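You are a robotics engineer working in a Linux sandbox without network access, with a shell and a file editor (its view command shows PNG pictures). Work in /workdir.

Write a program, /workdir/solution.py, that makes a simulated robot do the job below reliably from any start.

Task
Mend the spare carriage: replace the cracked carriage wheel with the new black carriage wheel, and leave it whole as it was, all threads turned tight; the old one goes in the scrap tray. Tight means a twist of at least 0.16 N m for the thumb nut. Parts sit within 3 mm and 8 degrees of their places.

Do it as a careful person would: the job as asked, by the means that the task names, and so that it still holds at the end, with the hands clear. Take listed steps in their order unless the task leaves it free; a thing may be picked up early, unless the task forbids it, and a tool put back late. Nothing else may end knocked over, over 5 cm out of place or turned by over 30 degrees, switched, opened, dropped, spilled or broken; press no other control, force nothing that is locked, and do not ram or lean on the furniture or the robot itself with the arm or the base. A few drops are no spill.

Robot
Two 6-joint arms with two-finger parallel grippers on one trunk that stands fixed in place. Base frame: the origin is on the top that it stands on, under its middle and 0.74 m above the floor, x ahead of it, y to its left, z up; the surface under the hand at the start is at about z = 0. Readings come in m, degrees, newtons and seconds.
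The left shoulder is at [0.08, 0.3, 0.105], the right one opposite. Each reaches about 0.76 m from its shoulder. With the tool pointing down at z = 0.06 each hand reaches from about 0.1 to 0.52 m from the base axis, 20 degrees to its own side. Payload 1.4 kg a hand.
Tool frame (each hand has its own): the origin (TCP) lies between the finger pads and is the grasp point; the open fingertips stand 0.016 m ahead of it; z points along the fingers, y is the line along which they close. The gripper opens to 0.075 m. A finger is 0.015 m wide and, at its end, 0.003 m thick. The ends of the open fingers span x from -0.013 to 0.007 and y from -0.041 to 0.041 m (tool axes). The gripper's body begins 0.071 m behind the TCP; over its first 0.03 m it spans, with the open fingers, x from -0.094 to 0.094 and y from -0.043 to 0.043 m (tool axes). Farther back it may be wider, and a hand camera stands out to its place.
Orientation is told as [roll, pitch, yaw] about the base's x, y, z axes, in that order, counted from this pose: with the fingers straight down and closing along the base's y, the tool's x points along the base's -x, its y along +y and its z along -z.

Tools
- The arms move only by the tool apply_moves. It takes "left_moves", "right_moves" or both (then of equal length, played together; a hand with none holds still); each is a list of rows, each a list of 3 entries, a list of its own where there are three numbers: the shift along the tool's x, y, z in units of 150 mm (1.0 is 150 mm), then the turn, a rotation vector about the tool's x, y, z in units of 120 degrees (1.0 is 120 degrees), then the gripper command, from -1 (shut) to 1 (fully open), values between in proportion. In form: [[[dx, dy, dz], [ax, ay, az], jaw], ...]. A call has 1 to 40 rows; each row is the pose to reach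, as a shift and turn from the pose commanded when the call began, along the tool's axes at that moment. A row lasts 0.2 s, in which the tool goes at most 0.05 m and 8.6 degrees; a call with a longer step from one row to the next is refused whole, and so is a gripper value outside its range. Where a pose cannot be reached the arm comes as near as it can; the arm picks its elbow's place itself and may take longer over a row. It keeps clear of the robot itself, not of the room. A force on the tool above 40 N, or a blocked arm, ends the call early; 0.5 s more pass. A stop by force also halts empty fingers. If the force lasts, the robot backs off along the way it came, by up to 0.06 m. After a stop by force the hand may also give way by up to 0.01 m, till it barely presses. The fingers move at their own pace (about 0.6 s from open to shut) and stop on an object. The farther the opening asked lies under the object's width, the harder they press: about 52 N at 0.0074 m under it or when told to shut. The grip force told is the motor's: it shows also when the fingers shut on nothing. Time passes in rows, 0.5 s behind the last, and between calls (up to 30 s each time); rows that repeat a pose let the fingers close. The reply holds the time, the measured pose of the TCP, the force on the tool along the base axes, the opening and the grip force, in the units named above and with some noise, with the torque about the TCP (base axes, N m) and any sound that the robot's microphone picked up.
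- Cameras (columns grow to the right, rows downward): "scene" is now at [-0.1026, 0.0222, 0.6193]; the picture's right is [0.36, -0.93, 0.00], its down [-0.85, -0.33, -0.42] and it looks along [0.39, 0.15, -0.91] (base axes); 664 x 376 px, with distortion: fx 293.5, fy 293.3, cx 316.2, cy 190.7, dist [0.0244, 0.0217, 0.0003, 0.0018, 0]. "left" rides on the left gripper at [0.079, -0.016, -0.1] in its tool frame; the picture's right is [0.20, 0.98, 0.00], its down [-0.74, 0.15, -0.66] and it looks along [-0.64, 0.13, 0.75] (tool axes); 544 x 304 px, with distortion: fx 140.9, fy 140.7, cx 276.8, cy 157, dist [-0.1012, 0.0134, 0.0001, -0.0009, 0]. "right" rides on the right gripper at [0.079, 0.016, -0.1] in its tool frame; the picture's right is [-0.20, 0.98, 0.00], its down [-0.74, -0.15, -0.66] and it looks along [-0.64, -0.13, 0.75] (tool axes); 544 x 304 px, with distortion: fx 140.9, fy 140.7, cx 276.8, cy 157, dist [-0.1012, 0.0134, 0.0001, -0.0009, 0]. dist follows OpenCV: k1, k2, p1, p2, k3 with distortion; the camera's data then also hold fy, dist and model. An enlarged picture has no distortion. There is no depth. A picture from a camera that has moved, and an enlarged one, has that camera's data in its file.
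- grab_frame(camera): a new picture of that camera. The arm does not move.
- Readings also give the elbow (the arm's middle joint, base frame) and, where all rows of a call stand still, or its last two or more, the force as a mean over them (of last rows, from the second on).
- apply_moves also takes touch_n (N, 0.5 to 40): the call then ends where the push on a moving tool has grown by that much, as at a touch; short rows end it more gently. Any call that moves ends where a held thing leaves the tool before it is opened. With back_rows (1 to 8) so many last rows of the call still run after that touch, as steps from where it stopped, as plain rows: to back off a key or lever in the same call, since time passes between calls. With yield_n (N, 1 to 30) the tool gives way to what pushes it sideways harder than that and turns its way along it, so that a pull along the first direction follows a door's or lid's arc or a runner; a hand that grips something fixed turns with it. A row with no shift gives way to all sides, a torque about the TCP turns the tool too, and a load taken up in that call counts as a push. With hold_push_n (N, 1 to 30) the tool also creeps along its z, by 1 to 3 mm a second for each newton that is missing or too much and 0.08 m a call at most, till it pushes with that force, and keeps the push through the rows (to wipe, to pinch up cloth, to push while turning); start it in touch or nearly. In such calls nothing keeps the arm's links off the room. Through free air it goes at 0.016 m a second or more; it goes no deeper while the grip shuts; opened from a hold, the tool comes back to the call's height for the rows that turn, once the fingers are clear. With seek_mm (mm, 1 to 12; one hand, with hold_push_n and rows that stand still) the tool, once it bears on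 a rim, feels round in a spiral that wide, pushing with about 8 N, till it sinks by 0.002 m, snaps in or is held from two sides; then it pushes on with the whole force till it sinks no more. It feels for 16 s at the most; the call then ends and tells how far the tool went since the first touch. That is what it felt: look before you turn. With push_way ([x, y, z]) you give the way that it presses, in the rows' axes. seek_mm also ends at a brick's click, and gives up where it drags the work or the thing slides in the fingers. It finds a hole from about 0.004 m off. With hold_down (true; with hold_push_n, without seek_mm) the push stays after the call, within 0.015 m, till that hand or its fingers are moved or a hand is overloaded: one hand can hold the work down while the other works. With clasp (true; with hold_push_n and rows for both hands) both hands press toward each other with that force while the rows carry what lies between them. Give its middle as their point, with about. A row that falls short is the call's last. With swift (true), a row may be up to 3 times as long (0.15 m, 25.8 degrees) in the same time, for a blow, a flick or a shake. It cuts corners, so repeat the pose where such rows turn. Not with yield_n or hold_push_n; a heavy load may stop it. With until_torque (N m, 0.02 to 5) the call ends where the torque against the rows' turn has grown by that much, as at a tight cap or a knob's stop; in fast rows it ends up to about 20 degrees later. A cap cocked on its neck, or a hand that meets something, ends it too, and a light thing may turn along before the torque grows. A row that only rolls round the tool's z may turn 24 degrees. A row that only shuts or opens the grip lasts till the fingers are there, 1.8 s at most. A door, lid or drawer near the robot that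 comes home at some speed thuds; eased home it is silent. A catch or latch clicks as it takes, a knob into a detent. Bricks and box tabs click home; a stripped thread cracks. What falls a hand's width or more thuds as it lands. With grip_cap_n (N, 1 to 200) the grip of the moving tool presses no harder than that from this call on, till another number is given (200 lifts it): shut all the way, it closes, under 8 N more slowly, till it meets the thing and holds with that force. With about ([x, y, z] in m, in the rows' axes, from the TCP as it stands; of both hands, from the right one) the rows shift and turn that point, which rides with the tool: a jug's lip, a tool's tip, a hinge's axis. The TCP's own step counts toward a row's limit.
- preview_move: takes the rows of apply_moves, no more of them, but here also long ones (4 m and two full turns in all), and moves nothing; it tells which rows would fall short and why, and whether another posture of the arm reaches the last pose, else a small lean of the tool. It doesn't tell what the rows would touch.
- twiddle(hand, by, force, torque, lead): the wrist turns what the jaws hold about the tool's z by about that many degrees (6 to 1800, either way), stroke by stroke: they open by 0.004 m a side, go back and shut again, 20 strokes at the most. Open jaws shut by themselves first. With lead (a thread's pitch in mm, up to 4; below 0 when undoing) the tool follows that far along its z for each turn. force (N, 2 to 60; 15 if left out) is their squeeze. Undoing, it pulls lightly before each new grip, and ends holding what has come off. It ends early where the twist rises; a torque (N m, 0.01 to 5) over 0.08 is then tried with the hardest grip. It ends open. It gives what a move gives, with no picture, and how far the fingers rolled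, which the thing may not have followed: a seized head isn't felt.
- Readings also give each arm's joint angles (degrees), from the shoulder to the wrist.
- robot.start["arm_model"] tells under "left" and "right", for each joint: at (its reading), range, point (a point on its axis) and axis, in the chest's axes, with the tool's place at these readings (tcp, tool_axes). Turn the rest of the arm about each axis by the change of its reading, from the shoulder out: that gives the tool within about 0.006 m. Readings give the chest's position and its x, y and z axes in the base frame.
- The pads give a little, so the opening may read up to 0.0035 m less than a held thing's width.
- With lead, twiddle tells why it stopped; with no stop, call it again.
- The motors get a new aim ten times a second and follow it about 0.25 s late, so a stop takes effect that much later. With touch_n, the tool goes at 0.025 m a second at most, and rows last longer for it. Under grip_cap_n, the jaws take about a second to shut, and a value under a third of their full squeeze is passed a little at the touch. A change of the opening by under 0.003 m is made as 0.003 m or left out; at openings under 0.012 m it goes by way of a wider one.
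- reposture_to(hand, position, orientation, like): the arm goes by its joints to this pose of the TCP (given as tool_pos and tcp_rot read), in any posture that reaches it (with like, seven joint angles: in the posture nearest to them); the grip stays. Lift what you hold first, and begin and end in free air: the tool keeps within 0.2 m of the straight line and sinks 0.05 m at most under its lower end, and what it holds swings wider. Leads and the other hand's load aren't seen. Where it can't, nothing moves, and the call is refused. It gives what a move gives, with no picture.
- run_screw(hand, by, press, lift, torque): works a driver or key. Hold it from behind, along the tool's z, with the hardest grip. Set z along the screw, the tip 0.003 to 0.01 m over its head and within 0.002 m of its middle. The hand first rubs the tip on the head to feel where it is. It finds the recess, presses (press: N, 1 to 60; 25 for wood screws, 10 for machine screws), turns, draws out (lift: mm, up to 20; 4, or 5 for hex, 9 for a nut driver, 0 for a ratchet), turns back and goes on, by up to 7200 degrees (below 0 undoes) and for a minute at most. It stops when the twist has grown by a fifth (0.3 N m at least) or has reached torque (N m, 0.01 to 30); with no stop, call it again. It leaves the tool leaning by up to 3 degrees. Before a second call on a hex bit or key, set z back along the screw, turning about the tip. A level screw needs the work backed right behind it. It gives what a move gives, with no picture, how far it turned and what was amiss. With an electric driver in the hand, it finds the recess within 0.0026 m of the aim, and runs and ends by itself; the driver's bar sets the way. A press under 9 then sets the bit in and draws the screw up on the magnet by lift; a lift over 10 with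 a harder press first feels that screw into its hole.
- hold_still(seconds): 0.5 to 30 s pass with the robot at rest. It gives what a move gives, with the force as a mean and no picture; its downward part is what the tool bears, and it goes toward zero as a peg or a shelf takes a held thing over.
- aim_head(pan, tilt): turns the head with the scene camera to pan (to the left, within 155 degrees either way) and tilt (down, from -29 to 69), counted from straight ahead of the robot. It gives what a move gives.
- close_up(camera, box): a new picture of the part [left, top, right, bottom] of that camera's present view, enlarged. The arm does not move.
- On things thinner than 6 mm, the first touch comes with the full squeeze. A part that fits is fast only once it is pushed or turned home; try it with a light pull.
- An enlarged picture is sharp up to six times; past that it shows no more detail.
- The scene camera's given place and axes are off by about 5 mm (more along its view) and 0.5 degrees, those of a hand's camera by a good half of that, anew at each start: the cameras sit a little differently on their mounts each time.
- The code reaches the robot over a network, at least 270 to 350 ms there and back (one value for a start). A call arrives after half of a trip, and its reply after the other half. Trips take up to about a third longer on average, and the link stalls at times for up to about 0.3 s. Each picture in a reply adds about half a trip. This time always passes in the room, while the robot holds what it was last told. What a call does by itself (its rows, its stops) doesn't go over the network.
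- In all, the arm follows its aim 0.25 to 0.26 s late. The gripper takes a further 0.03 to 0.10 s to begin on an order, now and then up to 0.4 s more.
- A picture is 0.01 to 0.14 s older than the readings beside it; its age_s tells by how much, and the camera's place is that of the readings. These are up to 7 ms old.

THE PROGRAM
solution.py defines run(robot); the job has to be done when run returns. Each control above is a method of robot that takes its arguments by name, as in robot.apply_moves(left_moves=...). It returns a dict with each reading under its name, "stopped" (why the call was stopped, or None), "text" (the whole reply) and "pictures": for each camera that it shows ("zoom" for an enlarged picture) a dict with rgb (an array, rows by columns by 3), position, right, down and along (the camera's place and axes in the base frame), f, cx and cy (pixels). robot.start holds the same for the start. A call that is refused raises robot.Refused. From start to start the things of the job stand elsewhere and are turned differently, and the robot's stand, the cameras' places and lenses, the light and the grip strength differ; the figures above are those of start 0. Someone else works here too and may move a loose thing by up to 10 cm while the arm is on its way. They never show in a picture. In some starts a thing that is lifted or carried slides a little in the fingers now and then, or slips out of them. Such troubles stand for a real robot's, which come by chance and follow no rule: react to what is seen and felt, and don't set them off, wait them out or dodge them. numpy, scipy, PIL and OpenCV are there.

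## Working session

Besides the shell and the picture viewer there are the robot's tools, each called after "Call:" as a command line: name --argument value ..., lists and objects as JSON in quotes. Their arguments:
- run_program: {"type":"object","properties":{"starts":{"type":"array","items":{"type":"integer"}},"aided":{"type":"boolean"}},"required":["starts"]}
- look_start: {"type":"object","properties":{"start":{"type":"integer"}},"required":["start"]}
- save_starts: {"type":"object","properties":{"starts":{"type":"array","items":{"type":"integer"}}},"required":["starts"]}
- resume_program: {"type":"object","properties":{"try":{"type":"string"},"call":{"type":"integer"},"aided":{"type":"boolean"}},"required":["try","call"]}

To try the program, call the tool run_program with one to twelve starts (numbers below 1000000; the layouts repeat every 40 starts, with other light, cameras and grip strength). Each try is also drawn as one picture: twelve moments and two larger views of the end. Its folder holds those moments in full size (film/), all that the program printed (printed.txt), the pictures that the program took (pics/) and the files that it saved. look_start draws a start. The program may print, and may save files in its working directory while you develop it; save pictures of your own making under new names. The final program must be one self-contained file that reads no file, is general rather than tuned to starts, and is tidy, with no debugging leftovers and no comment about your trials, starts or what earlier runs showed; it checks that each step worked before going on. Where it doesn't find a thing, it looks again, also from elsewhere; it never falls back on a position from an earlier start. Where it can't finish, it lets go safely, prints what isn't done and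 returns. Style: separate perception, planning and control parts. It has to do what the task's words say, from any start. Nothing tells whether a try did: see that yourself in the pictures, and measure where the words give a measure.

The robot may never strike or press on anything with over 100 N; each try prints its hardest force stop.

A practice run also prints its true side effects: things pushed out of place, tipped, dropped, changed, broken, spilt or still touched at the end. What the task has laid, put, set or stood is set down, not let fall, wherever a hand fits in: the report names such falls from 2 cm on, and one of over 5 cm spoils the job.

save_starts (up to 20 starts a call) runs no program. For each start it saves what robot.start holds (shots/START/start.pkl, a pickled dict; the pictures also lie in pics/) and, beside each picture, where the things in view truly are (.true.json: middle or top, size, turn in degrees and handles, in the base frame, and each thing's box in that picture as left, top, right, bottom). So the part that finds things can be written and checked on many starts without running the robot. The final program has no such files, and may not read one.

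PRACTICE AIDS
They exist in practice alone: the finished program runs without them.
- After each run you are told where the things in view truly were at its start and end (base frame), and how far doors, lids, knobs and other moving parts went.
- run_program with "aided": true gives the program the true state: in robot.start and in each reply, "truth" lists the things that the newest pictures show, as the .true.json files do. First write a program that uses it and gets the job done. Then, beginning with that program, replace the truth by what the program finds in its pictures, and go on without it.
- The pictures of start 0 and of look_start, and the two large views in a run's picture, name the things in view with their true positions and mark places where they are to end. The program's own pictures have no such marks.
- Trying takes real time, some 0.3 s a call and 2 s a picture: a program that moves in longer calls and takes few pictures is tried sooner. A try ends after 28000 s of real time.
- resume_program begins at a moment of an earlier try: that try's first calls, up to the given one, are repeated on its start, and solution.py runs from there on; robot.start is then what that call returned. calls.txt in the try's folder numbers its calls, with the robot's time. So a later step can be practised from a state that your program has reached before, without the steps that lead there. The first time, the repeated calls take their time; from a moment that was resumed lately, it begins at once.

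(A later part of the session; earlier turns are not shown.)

Call:
run_program --starts '[400,401,402,403,404,405,406,407,408,409,410,411]'

```text
start 400: the program ran to its end; ended at 1366 s after 630 calls; force stops 0; side effects: none; picture: runs/028_start400/film.png
truly, at the start (base frame, m): wheel spacer middle [0.32, -0.07, 0.014], turned -90.0 degrees; wheel spacer middle [0.32, -0.07, 0.038], turned -90.0 degrees; black carriage wheel middle [0.244, -0.195, 0.006], turned 102.0 degrees; wheel spacer middle [0.396, -0.018, 0.014], turned -90.0 degrees; wheel spacer middle [0.396, -0.018, 0.038], turned -90.0 degrees; black carriage wheel middle [0.396, -0.018, 0.026], turned -90.0 degrees; black carriage wheel middle [0.396, -0.122, 0.026], turned -90.0 degrees; top plate middle [0.358, -0.07, 0.058], turned -90.0 degrees; thumb nut middle [0.32, -0.07, 0.06], turned -90.0 degrees; thumb nut middle [0.396, -0.018, 0.06], turned -90.0 degrees; thumb nut middle [0.396, -0.122, 0.06], turned -90.0 degrees; cracked carriage wheel middle [0.32, -0.07, 0.026], turned -90.0 degrees; scrap tray top [0.383, 0.191, 0.004], turned -100.0 degrees; scrap tray middle [0.383, 0.191, 0.015], turned -100.0 degrees; carriage plate middle [0.36, -0.07, 0.032], turned -90.0 degrees; work gloves middle [0.654, 0.428, 0.013], turned -80.0 degrees
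truly, at the end (base frame, m): wheel spacer middle [0.32, -0.07, 0.014], turned -89.0 degrees; black carriage wheel middle [0.32, -0.07, 0.026], turned 113.0 degrees; wheel spacer middle [0.396, -0.019, 0.014], turned -90.0 degrees; wheel spacer middle [0.396, -0.019, 0.038], turned -90.0 degrees; black carriage wheel middle [0.396, -0.019, 0.026], turned -90.0 degrees; wheel spacer middle [0.395, -0.123, 0.038], turned -91.0 degrees; black carriage wheel middle [0.395, -0.123, 0.026], turned -91.0 degrees; top plate middle [0.358, -0.071, 0.058], turned -91.0 degrees; thumb nut middle [0.32, -0.07, 0.06], turned -8.0 degrees; thumb nut middle [0.396, -0.019, 0.06], turned -14.0 degrees; thumb nut middle [0.395, -0.123, 0.06], turned -11.0 degrees; cracked carriage wheel middle [0.383, 0.191, 0.01], turned -53.0 degrees; scrap tray top [0.383, 0.191, 0.004], turned -100.0 degrees; scrap tray middle [0.383, 0.191, 0.015], turned -100.0 degrees; carriage plate middle [0.36, -0.07, 0.032], turned -91.0 degrees
The carriage is mended.

start 401: the program ran to its end; ended at 1317 s after 579 calls; force stops 0; side effects: none; picture: runs/028_start401/film.png
truly, at the start (base frame, m): black carriage wheel middle [0.351, -0.29, 0.006], turned 120.0 degrees; black carriage wheel middle [0.346, -0.068, 0.026], turned -90.0 degrees; black carriage wheel middle [0.346, -0.172, 0.026], turned -90.0 degrees; top plate middle [0.308, -0.12, 0.058], turned -90.0 degrees; thumb nut middle [0.27, -0.12, 0.06], turned -90.0 degrees; thumb nut middle [0.346, -0.068, 0.06], turned -90.0 degrees; thumb nut middle [0.346, -0.172, 0.06], turned -90.0 degrees; cracked carriage wheel middle [0.27, -0.12, 0.026], turned -90.0 degrees; scrap tray top [0.355, 0.201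, 0.004], turned -104.0 degrees; scrap tray middle [0.355, 0.201, 0.015], turned -104.0 degrees; carriage plate middle [0.31, -0.12, 0.032], turned -90.0 degrees; work gloves middle [0.604, 0.378, 0.013], turned -80.0 degrees; leaflet middle [0.567, -0.039, 0.133], turned -96.0 degrees; duct tape middle [0.62, -0.64, 0.024], turned -70.0 degrees
truly, at the end (base frame, m): wheel spacer middle [0.269, -0.121, 0.014], turned -88.0 degrees; black carriage wheel middle [0.269, -0.121, 0.026], turned 172.0 degrees; black carriage wheel middle [0.345, -0.069, 0.026], turned -90.0 degrees; black carriage wheel middle [0.345, -0.173, 0.026], turned -90.0 degrees; top plate middle [0.307, -0.121, 0.058], turned -90.0 degrees; thumb nut middle [0.269, -0.121, 0.06], turned -32.0 degrees; thumb nut middle [0.345, -0.069, 0.06], turned -90.0 degrees; thumb nut middle [0.345, -0.173, 0.06], turned -119.0 degrees; cracked carriage wheel middle [0.355, 0.205, 0.01], turned -46.0 degrees; scrap tray top [0.356, 0.204, 0.004], turned -104.0 degrees; carriage plate middle [0.309, -0.121, 0.032], turned -90.0 degrees; scrap tray middle [0.356, 0.204, 0.015], turned -104.0 degrees; leaflet middle [0.567, -0.039, 0.133], turned -96.0 degrees
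The carriage is mended.

start 402: the program ran to its end; ended at 1364 s after 620 calls; force stops 0; side effects: none; picture: runs/028_start402/film.png
truly, at the start (base frame, m): wheel spacer middle [0.346, -0.106, 0.014], turned -45.0 degrees; wheel spacer middle [0.346, -0.106, 0.038], turned -45.0 degrees; black carriage wheel middle [0.281, -0.272, 0.006], turned -120.0 degrees; wheel spacer middle [0.363, -0.016, 0.014], turned -45.0 degrees; wheel spacer middle [0.363, -0.016, 0.038], turned -45.0 degrees; black carriage wheel middle [0.363, -0.016, 0.026], turned -45.0 degrees; wheel spacer middle [0.437, -0.089, 0.014], turned -45.0 degrees; wheel spacer middle [0.437, -0.089, 0.038], turned -45.0 degrees; black carriage wheel middle [0.437, -0.089, 0.026], turned -45.0 degrees; top plate middle [0.373, -0.079, 0.058], turned -45.0 degrees; thumb nut middle [0.346, -0.106, 0.06], turned -45.0 degrees; thumb nut middle [0.363, -0.016, 0.06], turned -45.0 degrees; thumb nut middle [0.437, -0.089, 0.06], turned -45.0 degrees; cracked carriage wheel middle [0.346, -0.106, 0.026], turned -45.0 degrees; scrap tray top [0.214, 0.078, 0.004], turned -58.0 degrees; work gloves middle [0.231, 0.482, 0.013], turned -35.0 degrees
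truly, at the end (base frame, m): wheel spacer middle [0.346, -0.105, 0.014], turned -44.0 degrees; wheel spacer middle [0.346, -0.105, 0.038], turned -17.0 degrees; black carriage wheel middle [0.346, -0.105, 0.026], turned -92.0 degrees; wheel spacer middle [0.363, -0.015, 0.014], turned -46.0 degrees; wheel spacer middle [0.363, -0.015, 0.038], turned -46.0 degrees; black carriage wheel middle [0.363, -0.015, 0.026], turned -46.0 degrees; wheel spacer middle [0.436, -0.089, 0.014], turned -45.0 degrees; wheel spacer middle [0.436, -0.089, 0.038], turned -45.0 degrees; black carriage wheel middle [0.436, -0.089, 0.026], turned -45.0 degrees; top plate middle [0.374, -0.078, 0.058], turned -45.0 degrees; thumb nut middle [0.346, -0.105, 0.06], turned -12.0 degrees; thumb nut middle [0.364, -0.015, 0.06], turned 20.0 degrees; thumb nut middle [0.437, -0.089, 0.06], turned -84.0 degrees; cracked carriage wheel middle [0.218, 0.082, 0.01], turned -40.0 degrees; scrap tray top [0.213, 0.078, 0.004], turned -58.0 degrees; work gloves middle [0.231, 0.482, 0.013], turned -35.0 degrees
The carriage is mended.

start 403: the program ran to its end; ended at 1356 s after 605 calls; force stops 0; side effects: none; picture: runs/028_start403/film.png
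truly, at the start (base frame, m): wheel spacer middle [0.32, -0.07, 0.014], turned -90.0 degrees; wheel spacer middle [0.32, -0.07, 0.038], turned -90.0 degrees; black carriage wheel middle [0.411, -0.322, 0.006], turned -146.0 degrees; wheel spacer middle [0.396, -0.018, 0.014], turned -90.0 degrees; wheel spacer middle [0.396, -0.018, 0.038], turned -90.0 degrees; black carriage wheel middle [0.396, -0.018, 0.026], turned -90.0 degrees; black carriage wheel middle [0.396, -0.122, 0.026], turned -90.0 degrees; top plate middle [0.358, -0.07, 0.058], turned -90.0 degrees; thumb nut middle [0.32, -0.07, 0.06], turned -90.0 degrees; thumb nut middle [0.396, -0.018, 0.06], turned -90.0 degrees; thumb nut middle [0.396, -0.122, 0.06], turned -90.0 degrees; cracked carriage wheel middle [0.32, -0.07, 0.026], turned -90.0 degrees; scrap tray top [0.393, 0.186, 0.004], turned -115.0 degrees; scrap tray middle [0.393, 0.186, 0.015], turned -115.0 degrees; carriage plate middle [0.36, -0.07, 0.032], turned -90.0 degrees; work gloves middle [0.654, 0.428, 0.013], turned -80.0 degrees
truly, at the end (base frame, m): black carriage wheel middle [0.32, -0.07, 0.026], turned -100.0 degrees; wheel spacer middle [0.396, -0.019, 0.014], turned -91.0 degrees; wheel spacer middle [0.396, -0.019, 0.038], turned -91.0 degrees; black carriage wheel middle [0.396, -0.019, 0.026], turned -91.0 degrees; wheel spacer middle [0.395, -0.123, 0.038], turned -91.0 degrees; black carriage wheel middle [0.395, -0.123, 0.026], turned -91.0 degrees; top plate middle [0.358, -0.07, 0.058], turned -91.0 degrees; thumb nut middle [0.32, -0.07, 0.06], turned -98.0 degrees; thumb nut middle [0.397, -0.019, 0.06], turned -133.0 degrees; thumb nut middle [0.395, -0.123, 0.06], turned 4.0 degrees; cracked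 carriage wheel middle [0.391, 0.188, 0.01], turned -53.0 degrees; scrap tray top [0.393, 0.188, 0.004], turned -115.0 degrees; scrap tray middle [0.393, 0.188, 0.015], turned -115.0 degrees; carriage plate middle [0.36, -0.07, 0.032], turned -91.0 degrees
The carriage is mended.

start 404: the program ran to its end; ended at 1315 s after 598 calls; force stops 0; side effects: none; picture: runs/028_start404/film.png
truly, at the start (base frame, m): black carriage wheel middle [0.227, 0.172, 0.006], turned -138.0 degrees; wheel spacer middle [0.444, 0.238, 0.014], turned -135.0 degrees; black carriage wheel middle [0.444, 0.238, 0.026], turned -135.0 degrees; wheel spacer middle [0.371, 0.164, 0.014], turned -135.0 degrees; wheel spacer middle [0.371, 0.164, 0.038], turned -135.0 degrees; black carriage wheel middle [0.371, 0.164, 0.026], turned -135.0 degrees; top plate middle [0.38, 0.228, 0.058], turned -135.0 degrees; thumb nut middle [0.354, 0.255, 0.06], turned -135.0 degrees; thumb nut middle [0.444, 0.238, 0.06], turned -135.0 degrees; thumb nut middle [0.371, 0.164, 0.06], turned -135.0 degrees; cracked carriage wheel middle [0.354, 0.255, 0.026], turned -135.0 degrees; scrap tray top [0.566, 0.431, 0.004], turned -131.0 degrees; carriage plate middle [0.382, 0.226, 0.032], turned -135.0 degrees; duct tape middle [0.233, -0.361, 0.024], turned -115.0 degrees; scrap tray middle [0.566, 0.431, 0.015], turned -131.0 degrees; leaflet middle [0.502, -0.023, 0.133], turned -131.0 degrees
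truly, at the end (base frame, m): wheel spacer middle [0.352, 0.255, 0.014], turned -135.0 degrees; black carriage wheel middle [0.353, 0.255, 0.026], turned -110.0 degrees; black carriage wheel middle [0.443, 0.237, 0.026], turned -136.0 degrees; black carriage wheel middle [0.369, 0.164, 0.026], turned -135.0 degrees; top plate middle [0.379, 0.228, 0.058], turned -135.0 degrees; thumb nut middle [0.353, 0.255, 0.06], turned 177.0 degrees; thumb nut middle [0.443, 0.237, 0.06], turned 146.0 degrees; thumb nut middle [0.369, 0.164, 0.06], turned -1.0 degrees; cracked carriage wheel middle [0.548, 0.414, 0.01], turned -82.0 degrees; scrap tray top [0.566, 0.431, 0.004], turned -131.0 degrees; duct tape middle [0.233, -0.361, 0.024], turned -115.0 degrees; carriage plate middle [0.381, 0.226, 0.032], turned -135.0 degrees; leaflet middle [0.502, -0.023, 0.133], turned -131.0 degrees
The carriage is mended.

start 405: the program ran to its end; ended at 1380 s after 626 calls; force stops 0; side effects: none; picture: runs/028_start405/film.png
truly, at the start (base frame, m): wheel spacer middle [0.389, 0.148, 0.014], turned -135.0 degrees; wheel spacer middle [0.389, 0.148, 0.038], turned -135.0 degrees; black carriage wheel middle [0.272, -0.039, 0.006], turned -33.0 degrees; wheel spacer middle [0.479, 0.132, 0.014], turned -135.0 degrees; black carriage wheel middle [0.479, 0.132, 0.026], turned -135.0 degrees; wheel spacer middle [0.406, 0.058, 0.014], turned -135.0 degrees; wheel spacer middle [0.406, 0.058, 0.038], turned -135.0 degrees; black carriage wheel middle [0.406, 0.058, 0.026], turned -135.0 degrees; top plate middle [0.416, 0.122, 0.058], turned -135.0 degrees; thumb nut middle [0.389, 0.148, 0.06], turned -135.0 degrees; thumb nut middle [0.479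, 0.132, 0.06], turned -135.0 degrees; thumb nut middle [0.406, 0.058, 0.06], turned -135.0 degrees; cracked carriage wheel middle [0.389, 0.148, 0.026], turned -135.0 degrees; scrap tray top [0.559, 0.273, 0.004], turned -108.0 degrees; scrap tray middle [0.559, 0.273, 0.015], turned -108.0 degrees; duct tape middle [0.269, -0.467, 0.024], turned -115.0 degrees
truly, at the end (base frame, m): black carriage wheel middle [0.389, 0.148, 0.026], turned -1.0 degrees; black carriage wheel middle [0.479, 0.13, 0.026], turned -136.0 degrees; wheel spacer middle [0.405, 0.058, 0.014], turned -136.0 degrees; wheel spacer middle [0.405, 0.058, 0.038], turned -136.0 degrees; black carriage wheel middle [0.405, 0.058, 0.026], turned -136.0 degrees; top plate middle [0.416, 0.121, 0.058], turned -136.0 degrees; thumb nut middle [0.389, 0.149, 0.06], turned -169.0 degrees; thumb nut middle [0.479, 0.13, 0.06], turned 136.0 degrees; thumb nut middle [0.405, 0.058, 0.06], turned -147.0 degrees; cracked carriage wheel middle [0.558, 0.271, 0.01], turned -113.0 degrees; scrap tray top [0.559, 0.273, 0.004], turned -108.0 degrees; duct tape middle [0.269, -0.467, 0.024], turned -115.0 degrees; carriage plate middle [0.417, 0.12, 0.032], turned -136.0 degrees; leaflet middle [0.585, -0.115, 0.133], turned -131.0 degrees; scrap tray middle [0.559, 0.273, 0.015], turned -108.0 degrees
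Trouble: the thumb nut is not where it was
The carriage is mended.

start 406: the program ran to its end; ended at 1314 s after 589 calls; force stops 0; side effects: none; picture: runs/028_start406/film.png
truly, at the start (base frame, m): black carriage wheel middle [0.443, 0.036, 0.006], turned -170.0 degrees; wheel spacer middle [0.363, -0.016, 0.014], turned -45.0 degrees; wheel spacer middle [0.363, -0.016, 0.038], turned -45.0 degrees; black carriage wheel middle [0.363, -0.016, 0.026], turned -45.0 degrees; wheel spacer middle [0.437, -0.089, 0.014], turned -45.0 degrees; wheel spacer middle [0.437, -0.089, 0.038], turned -45.0 degrees; black carriage wheel middle [0.437, -0.089, 0.026], turned -45.0 degrees; top plate middle [0.373, -0.079, 0.058], turned -45.0 degrees; thumb nut middle [0.346, -0.106, 0.06], turned -45.0 degrees; thumb nut middle [0.363, -0.016, 0.06], turned -45.0 degrees; thumb nut middle [0.437, -0.089, 0.06], turned -45.0 degrees; cracked carriage wheel middle [0.346, -0.106, 0.026], turned -45.0 degrees; scrap tray top [0.181, 0.068, 0.004], turned -12.0 degrees; carriage plate middle [0.375, -0.078, 0.032], turned -45.0 degrees; work gloves middle [0.231, 0.482, 0.013], turned -35.0 degrees; leaflet middle [0.634, 0.084, 0.133], turned -51.0 degrees
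truly, at the end (base frame, m): black carriage wheel middle [0.346, -0.106, 0.026], turned 61.0 degrees; wheel spacer middle [0.364, -0.016, 0.014], turned -46.0 degrees; wheel spacer middle [0.364, -0.016, 0.038], turned -46.0 degrees; black carriage wheel middle [0.364, -0.016, 0.026], turned -46.0 degrees; wheel spacer middle [0.437, -0.09, 0.014], turned -45.0 degrees; black carriage wheel middle [0.437, -0.09, 0.026], turned -45.0 degrees; top plate middle [0.373, -0.08, 0.058], turned -46.0 degrees; thumb nut middle [0.346, -0.106, 0.06], turned -58.0 degrees; thumb nut middle [0.364, -0.015, 0.06], turned -26.0 degrees; thumb nut middle [0.437, -0.09, 0.06], turned -128.0 degrees; cracked carriage wheel middle [0.182, 0.072, 0.01], turned -5.0 degrees; scrap tray top [0.181, 0.068, 0.004], turned -12.0 degrees; work gloves middle [0.231, 0.482, 0.013], turned -35.0 degrees; carriage plate middle [0.375, -0.078, 0.032], turned -46.0 degrees; scrap tray middle [0.181, 0.068, 0.015], turned -12.0 degrees
The carriage is mended.

start 407: the program ran to its end; ended at 1374 s after 670 calls; force stops 0; side effects: none; picture: runs/028_start407/film.png
truly, at the start (base frame, m): black carriage wheel middle [0.247, 0.195, 0.006], turned 36.0 degrees; wheel spacer middle [0.55, 0.202, 0.014], turned -135.0 degrees; black carriage wheel middle [0.55, 0.202, 0.026], turned -135.0 degrees; wheel spacer middle [0.477, 0.129, 0.014], turned -135.0 degrees; wheel spacer middle [0.477, 0.129, 0.038], turned -135.0 degrees; black carriage wheel middle [0.477, 0.129, 0.026], turned -135.0 degrees; top plate middle [0.486, 0.192, 0.058], turned -135.0 degrees; thumb nut middle [0.46, 0.219, 0.06], turned -135.0 degrees; thumb nut middle [0.55, 0.202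, 0.06], turned -135.0 degrees; thumb nut middle [0.477, 0.129, 0.06], turned -135.0 degrees; cracked carriage wheel middle [0.46, 0.219, 0.026], turned -135.0 degrees; scrap tray top [0.638, 0.363, 0.004], turned -150.0 degrees; duct tape middle [0.339, -0.396, 0.024], turned -115.0 degrees; carriage plate middle [0.488, 0.191, 0.032], turned -135.0 degrees; scrap tray middle [0.638, 0.363, 0.015], turned -150.0 degrees; leaflet middle [0.707, 0.059, 0.133], turned -132.0 degrees
truly, at the end (base frame, m): wheel spacer middle [0.46, 0.218, 0.014], turned -135.0 degrees; wheel spacer middle [0.46, 0.217, 0.038], turned -138.0 degrees; black carriage wheel middle [0.46, 0.218, 0.026], turned 54.0 degrees; black carriage wheel middle [0.55, 0.201, 0.026], turned -134.0 degrees; wheel spacer middle [0.477, 0.127, 0.038], turned -135.0 degrees; black carriage wheel middle [0.477, 0.127, 0.026], turned -135.0 degrees; top plate middle [0.486, 0.191, 0.058], turned -135.0 degrees; thumb nut middle [0.46, 0.218, 0.06], turned -71.0 degrees; thumb nut middle [0.55, 0.201, 0.06], turned -103.0 degrees; thumb nut middle [0.477, 0.127, 0.06], turned -120.0 degrees; cracked carriage wheel middle [0.648, 0.365, 0.01], turned -118.0 degrees; scrap tray top [0.638, 0.362, 0.004], turned -150.0 degrees; duct tape middle [0.339, -0.396, 0.024], turned -115.0 degrees; carriage plate middle [0.488, 0.19, 0.032], turned -135.0 degrees
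The carriage is mended.

start 408: the program ran to its end; ended at 1304 s after 560 calls; force stops 0; side effects: none; picture: runs/028_start408/film.png
truly, at the start (base frame, m): wheel spacer middle [0.389, 0.148, 0.014], turned -135.0 degrees; wheel spacer middle [0.389, 0.148, 0.038], turned -135.0 degrees; black carriage wheel middle [0.349, -0.094, 0.006], turned 50.0 degrees; wheel spacer middle [0.479, 0.132, 0.014], turned -135.0 degrees; black carriage wheel middle [0.479, 0.132, 0.026], turned -135.0 degrees; wheel spacer middle [0.406, 0.058, 0.014], turned -135.0 degrees; wheel spacer middle [0.406, 0.058, 0.038], turned -135.0 degrees; black carriage wheel middle [0.406, 0.058, 0.026], turned -135.0 degrees; top plate middle [0.416, 0.122, 0.058], turned -135.0 degrees; thumb nut middle [0.389, 0.148, 0.06], turned -135.0 degrees; thumb nut middle [0.479, 0.132, 0.06], turned -135.0 degrees; thumb nut middle [0.406, 0.058, 0.06], turned -135.0 degrees; cracked carriage wheel middle [0.389, 0.148, 0.026], turned -135.0 degrees; scrap tray top [0.523, 0.364, 0.004], turned -91.0 degrees; scrap tray middle [0.523, 0.364, 0.015], turned -91.0 degrees; duct tape middle [0.269, -0.467, 0.024], turned -115.0 degrees
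truly, at the end (base frame, m): wheel spacer middle [0.39, 0.149, 0.014], turned -135.0 degrees; wheel spacer middle [0.39, 0.149, 0.038], turned -137.0 degrees; black carriage wheel middle [0.39, 0.149, 0.026], turned 63.0 degrees; black carriage wheel middle [0.48, 0.131, 0.026], turned -136.0 degrees; wheel spacer middle [0.406, 0.058, 0.014], turned -135.0 degrees; wheel spacer middle [0.406, 0.058, 0.038], turned -135.0 degrees; black carriage wheel middle [0.406, 0.058, 0.026], turned -135.0 degrees; top plate middle [0.417, 0.121, 0.058], turned -135.0 degrees; thumb nut middle [0.39, 0.149, 0.06], turned -87.0 degrees; thumb nut middle [0.48, 0.131, 0.06], turned -116.0 degrees; thumb nut middle [0.406, 0.058, 0.06], turned 7.0 degrees; cracked carriage wheel middle [0.507, 0.364, 0.01], turned -102.0 degrees; scrap tray top [0.523, 0.364, 0.004], turned -91.0 degrees; duct tape middle [0.269, -0.467, 0.024], turned -115.0 degrees; carriage plate middle [0.418, 0.121, 0.032], turned -135.0 degrees; scrap tray middle [0.523, 0.364, 0.015], turned -91.0 degrees
The carriage is mended.

start 409: the program ran to its end; ended at 1344 s after 578 calls; force stops 0; side effects: none; picture: runs/028_start409/film.png
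truly, at the start (base frame, m): wheel spacer middle [0.389, 0.219, 0.014], turned -135.0 degrees; black carriage wheel middle [0.259, 0.119, 0.006], turned 148.0 degrees; wheel spacer middle [0.479, 0.202, 0.014], turned -135.0 degrees; black carriage wheel middle [0.479, 0.202, 0.026], turned -135.0 degrees; wheel spacer middle [0.406, 0.129, 0.014], turned -135.0 degrees; wheel spacer middle [0.406, 0.129, 0.038], turned -135.0 degrees; black carriage wheel middle [0.406, 0.129, 0.026], turned -135.0 degrees; top plate middle [0.416, 0.192, 0.058], turned -135.0 degrees; thumb nut middle [0.389, 0.219, 0.06], turned -135.0 degrees; thumb nut middle [0.479, 0.202, 0.06], turned -135.0 degrees; thumb nut middle [0.406, 0.129, 0.06], turned -135.0 degrees; cracked carriage wheel middle [0.389, 0.219, 0.026], turned -135.0 degrees; scrap tray top [0.548, 0.353, 0.004], turned -119.0 degrees; duct tape middle [0.269, -0.396, 0.024], turned -115.0 degrees; carriage plate middle [0.417, 0.191, 0.032], turned -135.0 degrees; scrap tray middle [0.548, 0.353, 0.015], turned -119.0 degrees
truly, at the end (base frame, m): wheel spacer middle [0.389, 0.22, 0.014], turned -137.0 degrees; black carriage wheel middle [0.389, 0.219, 0.026], turned 176.0 degrees; black carriage wheel middle [0.479, 0.202, 0.026], turned -136.0 degrees; wheel spacer middle [0.404, 0.129, 0.038], turned -136.0 degrees; black carriage wheel middle [0.404, 0.129, 0.026], turned -136.0 degrees; top plate middle [0.415, 0.192, 0.058], turned -136.0 degrees; thumb nut middle [0.389, 0.219, 0.06], turned -141.0 degrees; thumb nut middle [0.48, 0.201, 0.06], turned -80.0 degrees; thumb nut middle [0.405, 0.129, 0.06], turned -34.0 degrees; cracked carriage wheel middle [0.547, 0.351, 0.01], turned -115.0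 degrees; scrap tray top [0.548, 0.353, 0.004], turned -119.0 degrees; duct tape middle [0.269, -0.396, 0.024], turned -115.0 degrees; carriage plate middle [0.417, 0.191, 0.032], turned -136.0 degrees; scrap tray middle [0.548, 0.353, 0.015], turned -119.0 degrees
The carriage is mended.

start 410: the program ran to its end; ended at 1414 s after 635 calls; force stops 0; side effects: none; picture: runs/028_start410/film.png
truly, at the start (base frame, m): wheel spacer middle [0.32, -0.07, 0.014], turned -90.0 degrees; black carriage wheel middle [0.161, -0.082, 0.006], turned -37.0 degrees; wheel spacer middle [0.396, -0.018, 0.014], turned -90.0 degrees; wheel spacer middle [0.396, -0.018, 0.038], turned -90.0 degrees; black carriage wheel middle [0.396, -0.018, 0.026], turned -90.0 degrees; black carriage wheel middle [0.396, -0.122, 0.026], turned -90.0 degrees; top plate middle [0.358, -0.07, 0.058], turned -90.0 degrees; thumb nut middle [0.32, -0.07, 0.06], turned -90.0 degrees; thumb nut middle [0.396, -0.018, 0.06], turned -90.0 degrees; thumb nut middle [0.396, -0.122, 0.06], turned -90.0 degrees; cracked carriage wheel middle [0.32, -0.07, 0.026], turned -90.0 degrees; scrap tray top [0.403, 0.198, 0.004], turned -79.0 degrees; scrap tray middle [0.403, 0.198, 0.015], turned -79.0 degrees; leaflet middle [0.568, -0.158, 0.133], turned -95.0 degrees; carriage plate middle [0.36, -0.07, 0.032], turned -90.0 degrees; work gloves middle [0.654, 0.428, 0.013], turned -80.0 degrees
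truly, at the end (base frame, m): wheel spacer middle [0.319, -0.069, 0.014], turned -91.0 degrees; black carriage wheel middle [0.32, -0.07, 0.026], turned -62.0 degrees; wheel spacer middle [0.396, -0.019, 0.014], turned -92.0 degrees; wheel spacer middle [0.396, -0.019, 0.038], turned -91.0 degrees; black carriage wheel middle [0.396, -0.019, 0.026], turned -92.0 degrees; wheel spacer middle [0.395, -0.123, 0.038], turned -91.0 degrees; black carriage wheel middle [0.395, -0.123, 0.026], turned -91.0 degrees; top plate middle [0.358, -0.07, 0.058], turned -91.0 degrees; thumb nut middle [0.32, -0.069, 0.06], turned -92.0 degrees; thumb nut middle [0.397, -0.019, 0.06], turned -90.0 degrees; thumb nut middle [0.395, -0.123, 0.06], turned -39.0 degrees; cracked carriage wheel middle [0.403, 0.199, 0.01], turned -51.0 degrees; scrap tray top [0.403, 0.198, 0.004], turned -79.0 degrees; scrap tray middle [0.403, 0.198, 0.015], turned -79.0 degrees; leaflet middle [0.568, -0.158, 0.133], turned -95.0 degrees; carriage plate middle [0.36, -0.07, 0.032], turned -91.0 degrees
The carriage is mended.

start 411: the program ran to its end; ended at 1384 s after 656 calls; force stops 0; side effects: none; picture: runs/028_start411/film.png
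truly, at the start (base frame, m): black carriage wheel middle [0.326, -0.009, 0.006], turned 169.0 degrees; wheel spacer middle [0.479, 0.132, 0.014], turned -135.0 degrees; black carriage wheel middle [0.479, 0.132, 0.026], turned -135.0 degrees; wheel spacer middle [0.406, 0.058, 0.014], turned -135.0 degrees; wheel spacer middle [0.406, 0.058, 0.038], turned -135.0 degrees; black carriage wheel middle [0.406, 0.058, 0.026], turned -135.0 degrees; top plate middle [0.416, 0.122, 0.058], turned -135.0 degrees; thumb nut middle [0.389, 0.148, 0.06], turned -135.0 degrees; thumb nut middle [0.479, 0.132, 0.06], turned -135.0 degrees; thumb nut middle [0.406, 0.058, 0.06], turned -135.0 degrees; cracked carriage wheel middle [0.389, 0.148, 0.026], turned -135.0 degrees; scrap tray top [0.621, 0.228, 0.004], turned -147.0 degrees; carriage plate middle [0.417, 0.12, 0.032], turned -135.0 degrees; duct tape middle [0.269, -0.467, 0.024], turned -115.0 degrees; scrap tray middle [0.621, 0.228, 0.015], turned -147.0 degrees; leaflet middle [0.636, -0.085, 0.133], turned -130.0 degrees
truly, at the end (base frame, m): wheel spacer middle [0.389, 0.148, 0.014], turned -137.0 degrees; wheel spacer middle [0.389, 0.148, 0.038], turned -142.0 degrees; black carriage wheel middle [0.389, 0.149, 0.026], turned -168.0 degrees; black carriage wheel middle [0.479, 0.131, 0.026], turned -136.0 degrees; wheel spacer middle [0.405, 0.058, 0.014], turned -135.0 degrees; wheel spacer middle [0.405, 0.058, 0.038], turned -135.0 degrees; black carriage wheel middle [0.405, 0.058, 0.026], turned -135.0 degrees; top plate middle [0.415, 0.121, 0.058], turned -136.0 degrees; thumb nut middle [0.389, 0.148, 0.06], turned -171.0 degrees; thumb nut middle [0.479, 0.13, 0.06], turned -15.0 degrees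; thumb nut middle [0.405, 0.057, 0.06], turned -149.0 degrees; cracked carriage wheel middle [0.62, 0.23, 0.01], turned -147.0 degrees; scrap tray top [0.621, 0.228, 0.004], turned -147.0 degrees; duct tape middle [0.269, -0.467, 0.024], turned -115.0 degrees; carriage plate middle [0.417, 0.12, 0.032], turned -136.0 degrees
The carriage is mended.
```

```bash
cd /workdir; ls runs/028_start400/film | tail -4; python3 - <<'E'
import cv2,glob,numpy as np
ims=[]
for d in sorted(glob.glob('runs/028_start4*')):
    f=sorted(glob.glob(d+'/film/*'))
    f=[x for x in f if x.endswith('.png') or x.endswith('.jpg')]
    im=cv2.imread(d+'/film.png')[410:590,960:1280]
    im=cv2.resize(im,(426,240)); cv2.putText(im,d[-3:],(370,230),0,0.6,(0,255,255),2); ims.append(im)
cv2.imwrite('/tmp/m.png',np.vstack([np.hstack(ims[k:k+3]) for k in range(0,12,3)]))
E
```

```text
08_792s.png
09_979s.png
10_1148s.png
11_1366s.png
```

View /tmp/m.png

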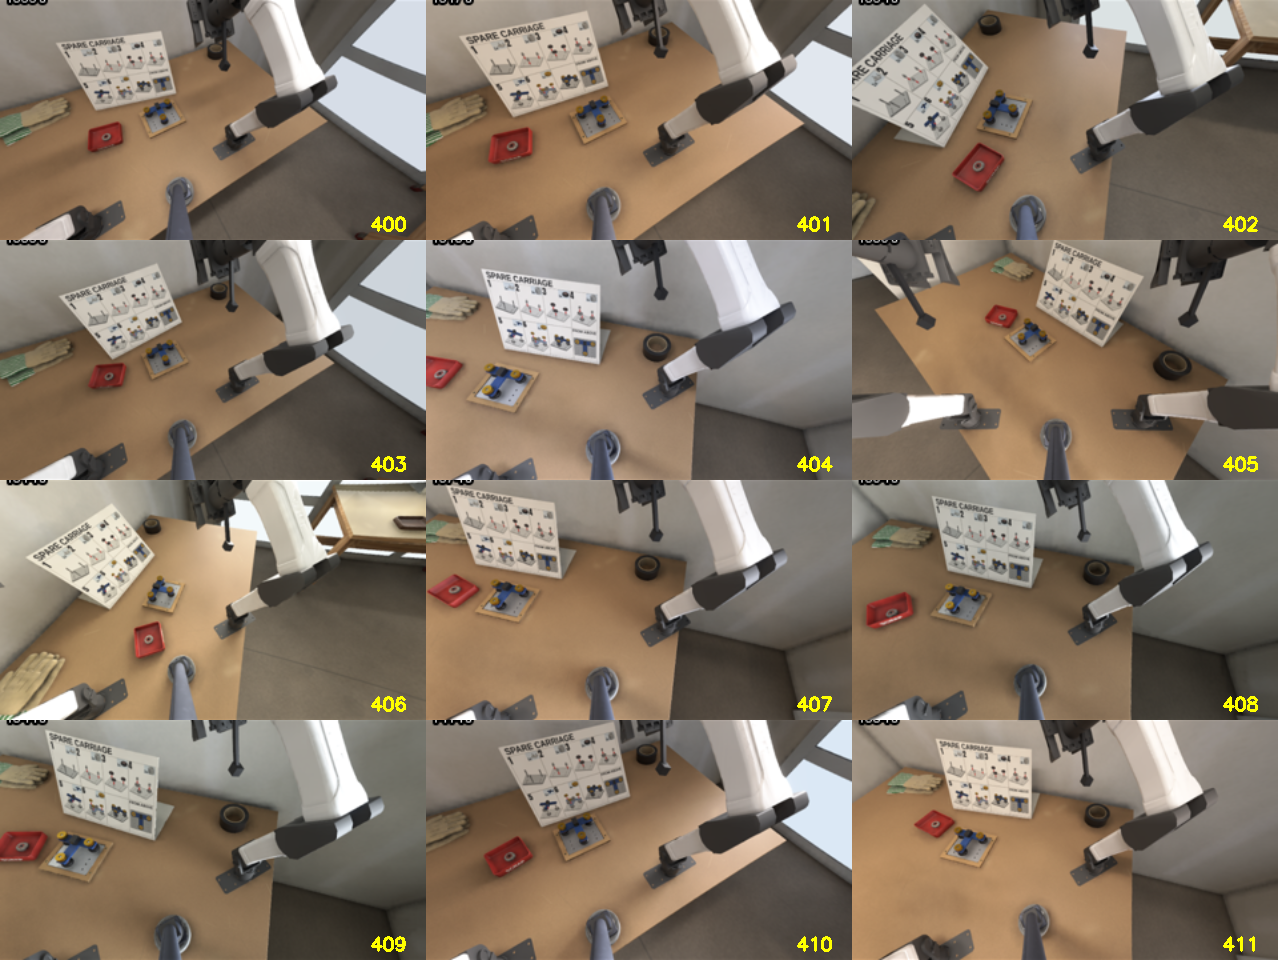

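```bash
cd /workdir
md5sum solution.py
```

```text
165ec491628ca5bc01866621e1cbdde5  solution.py
```

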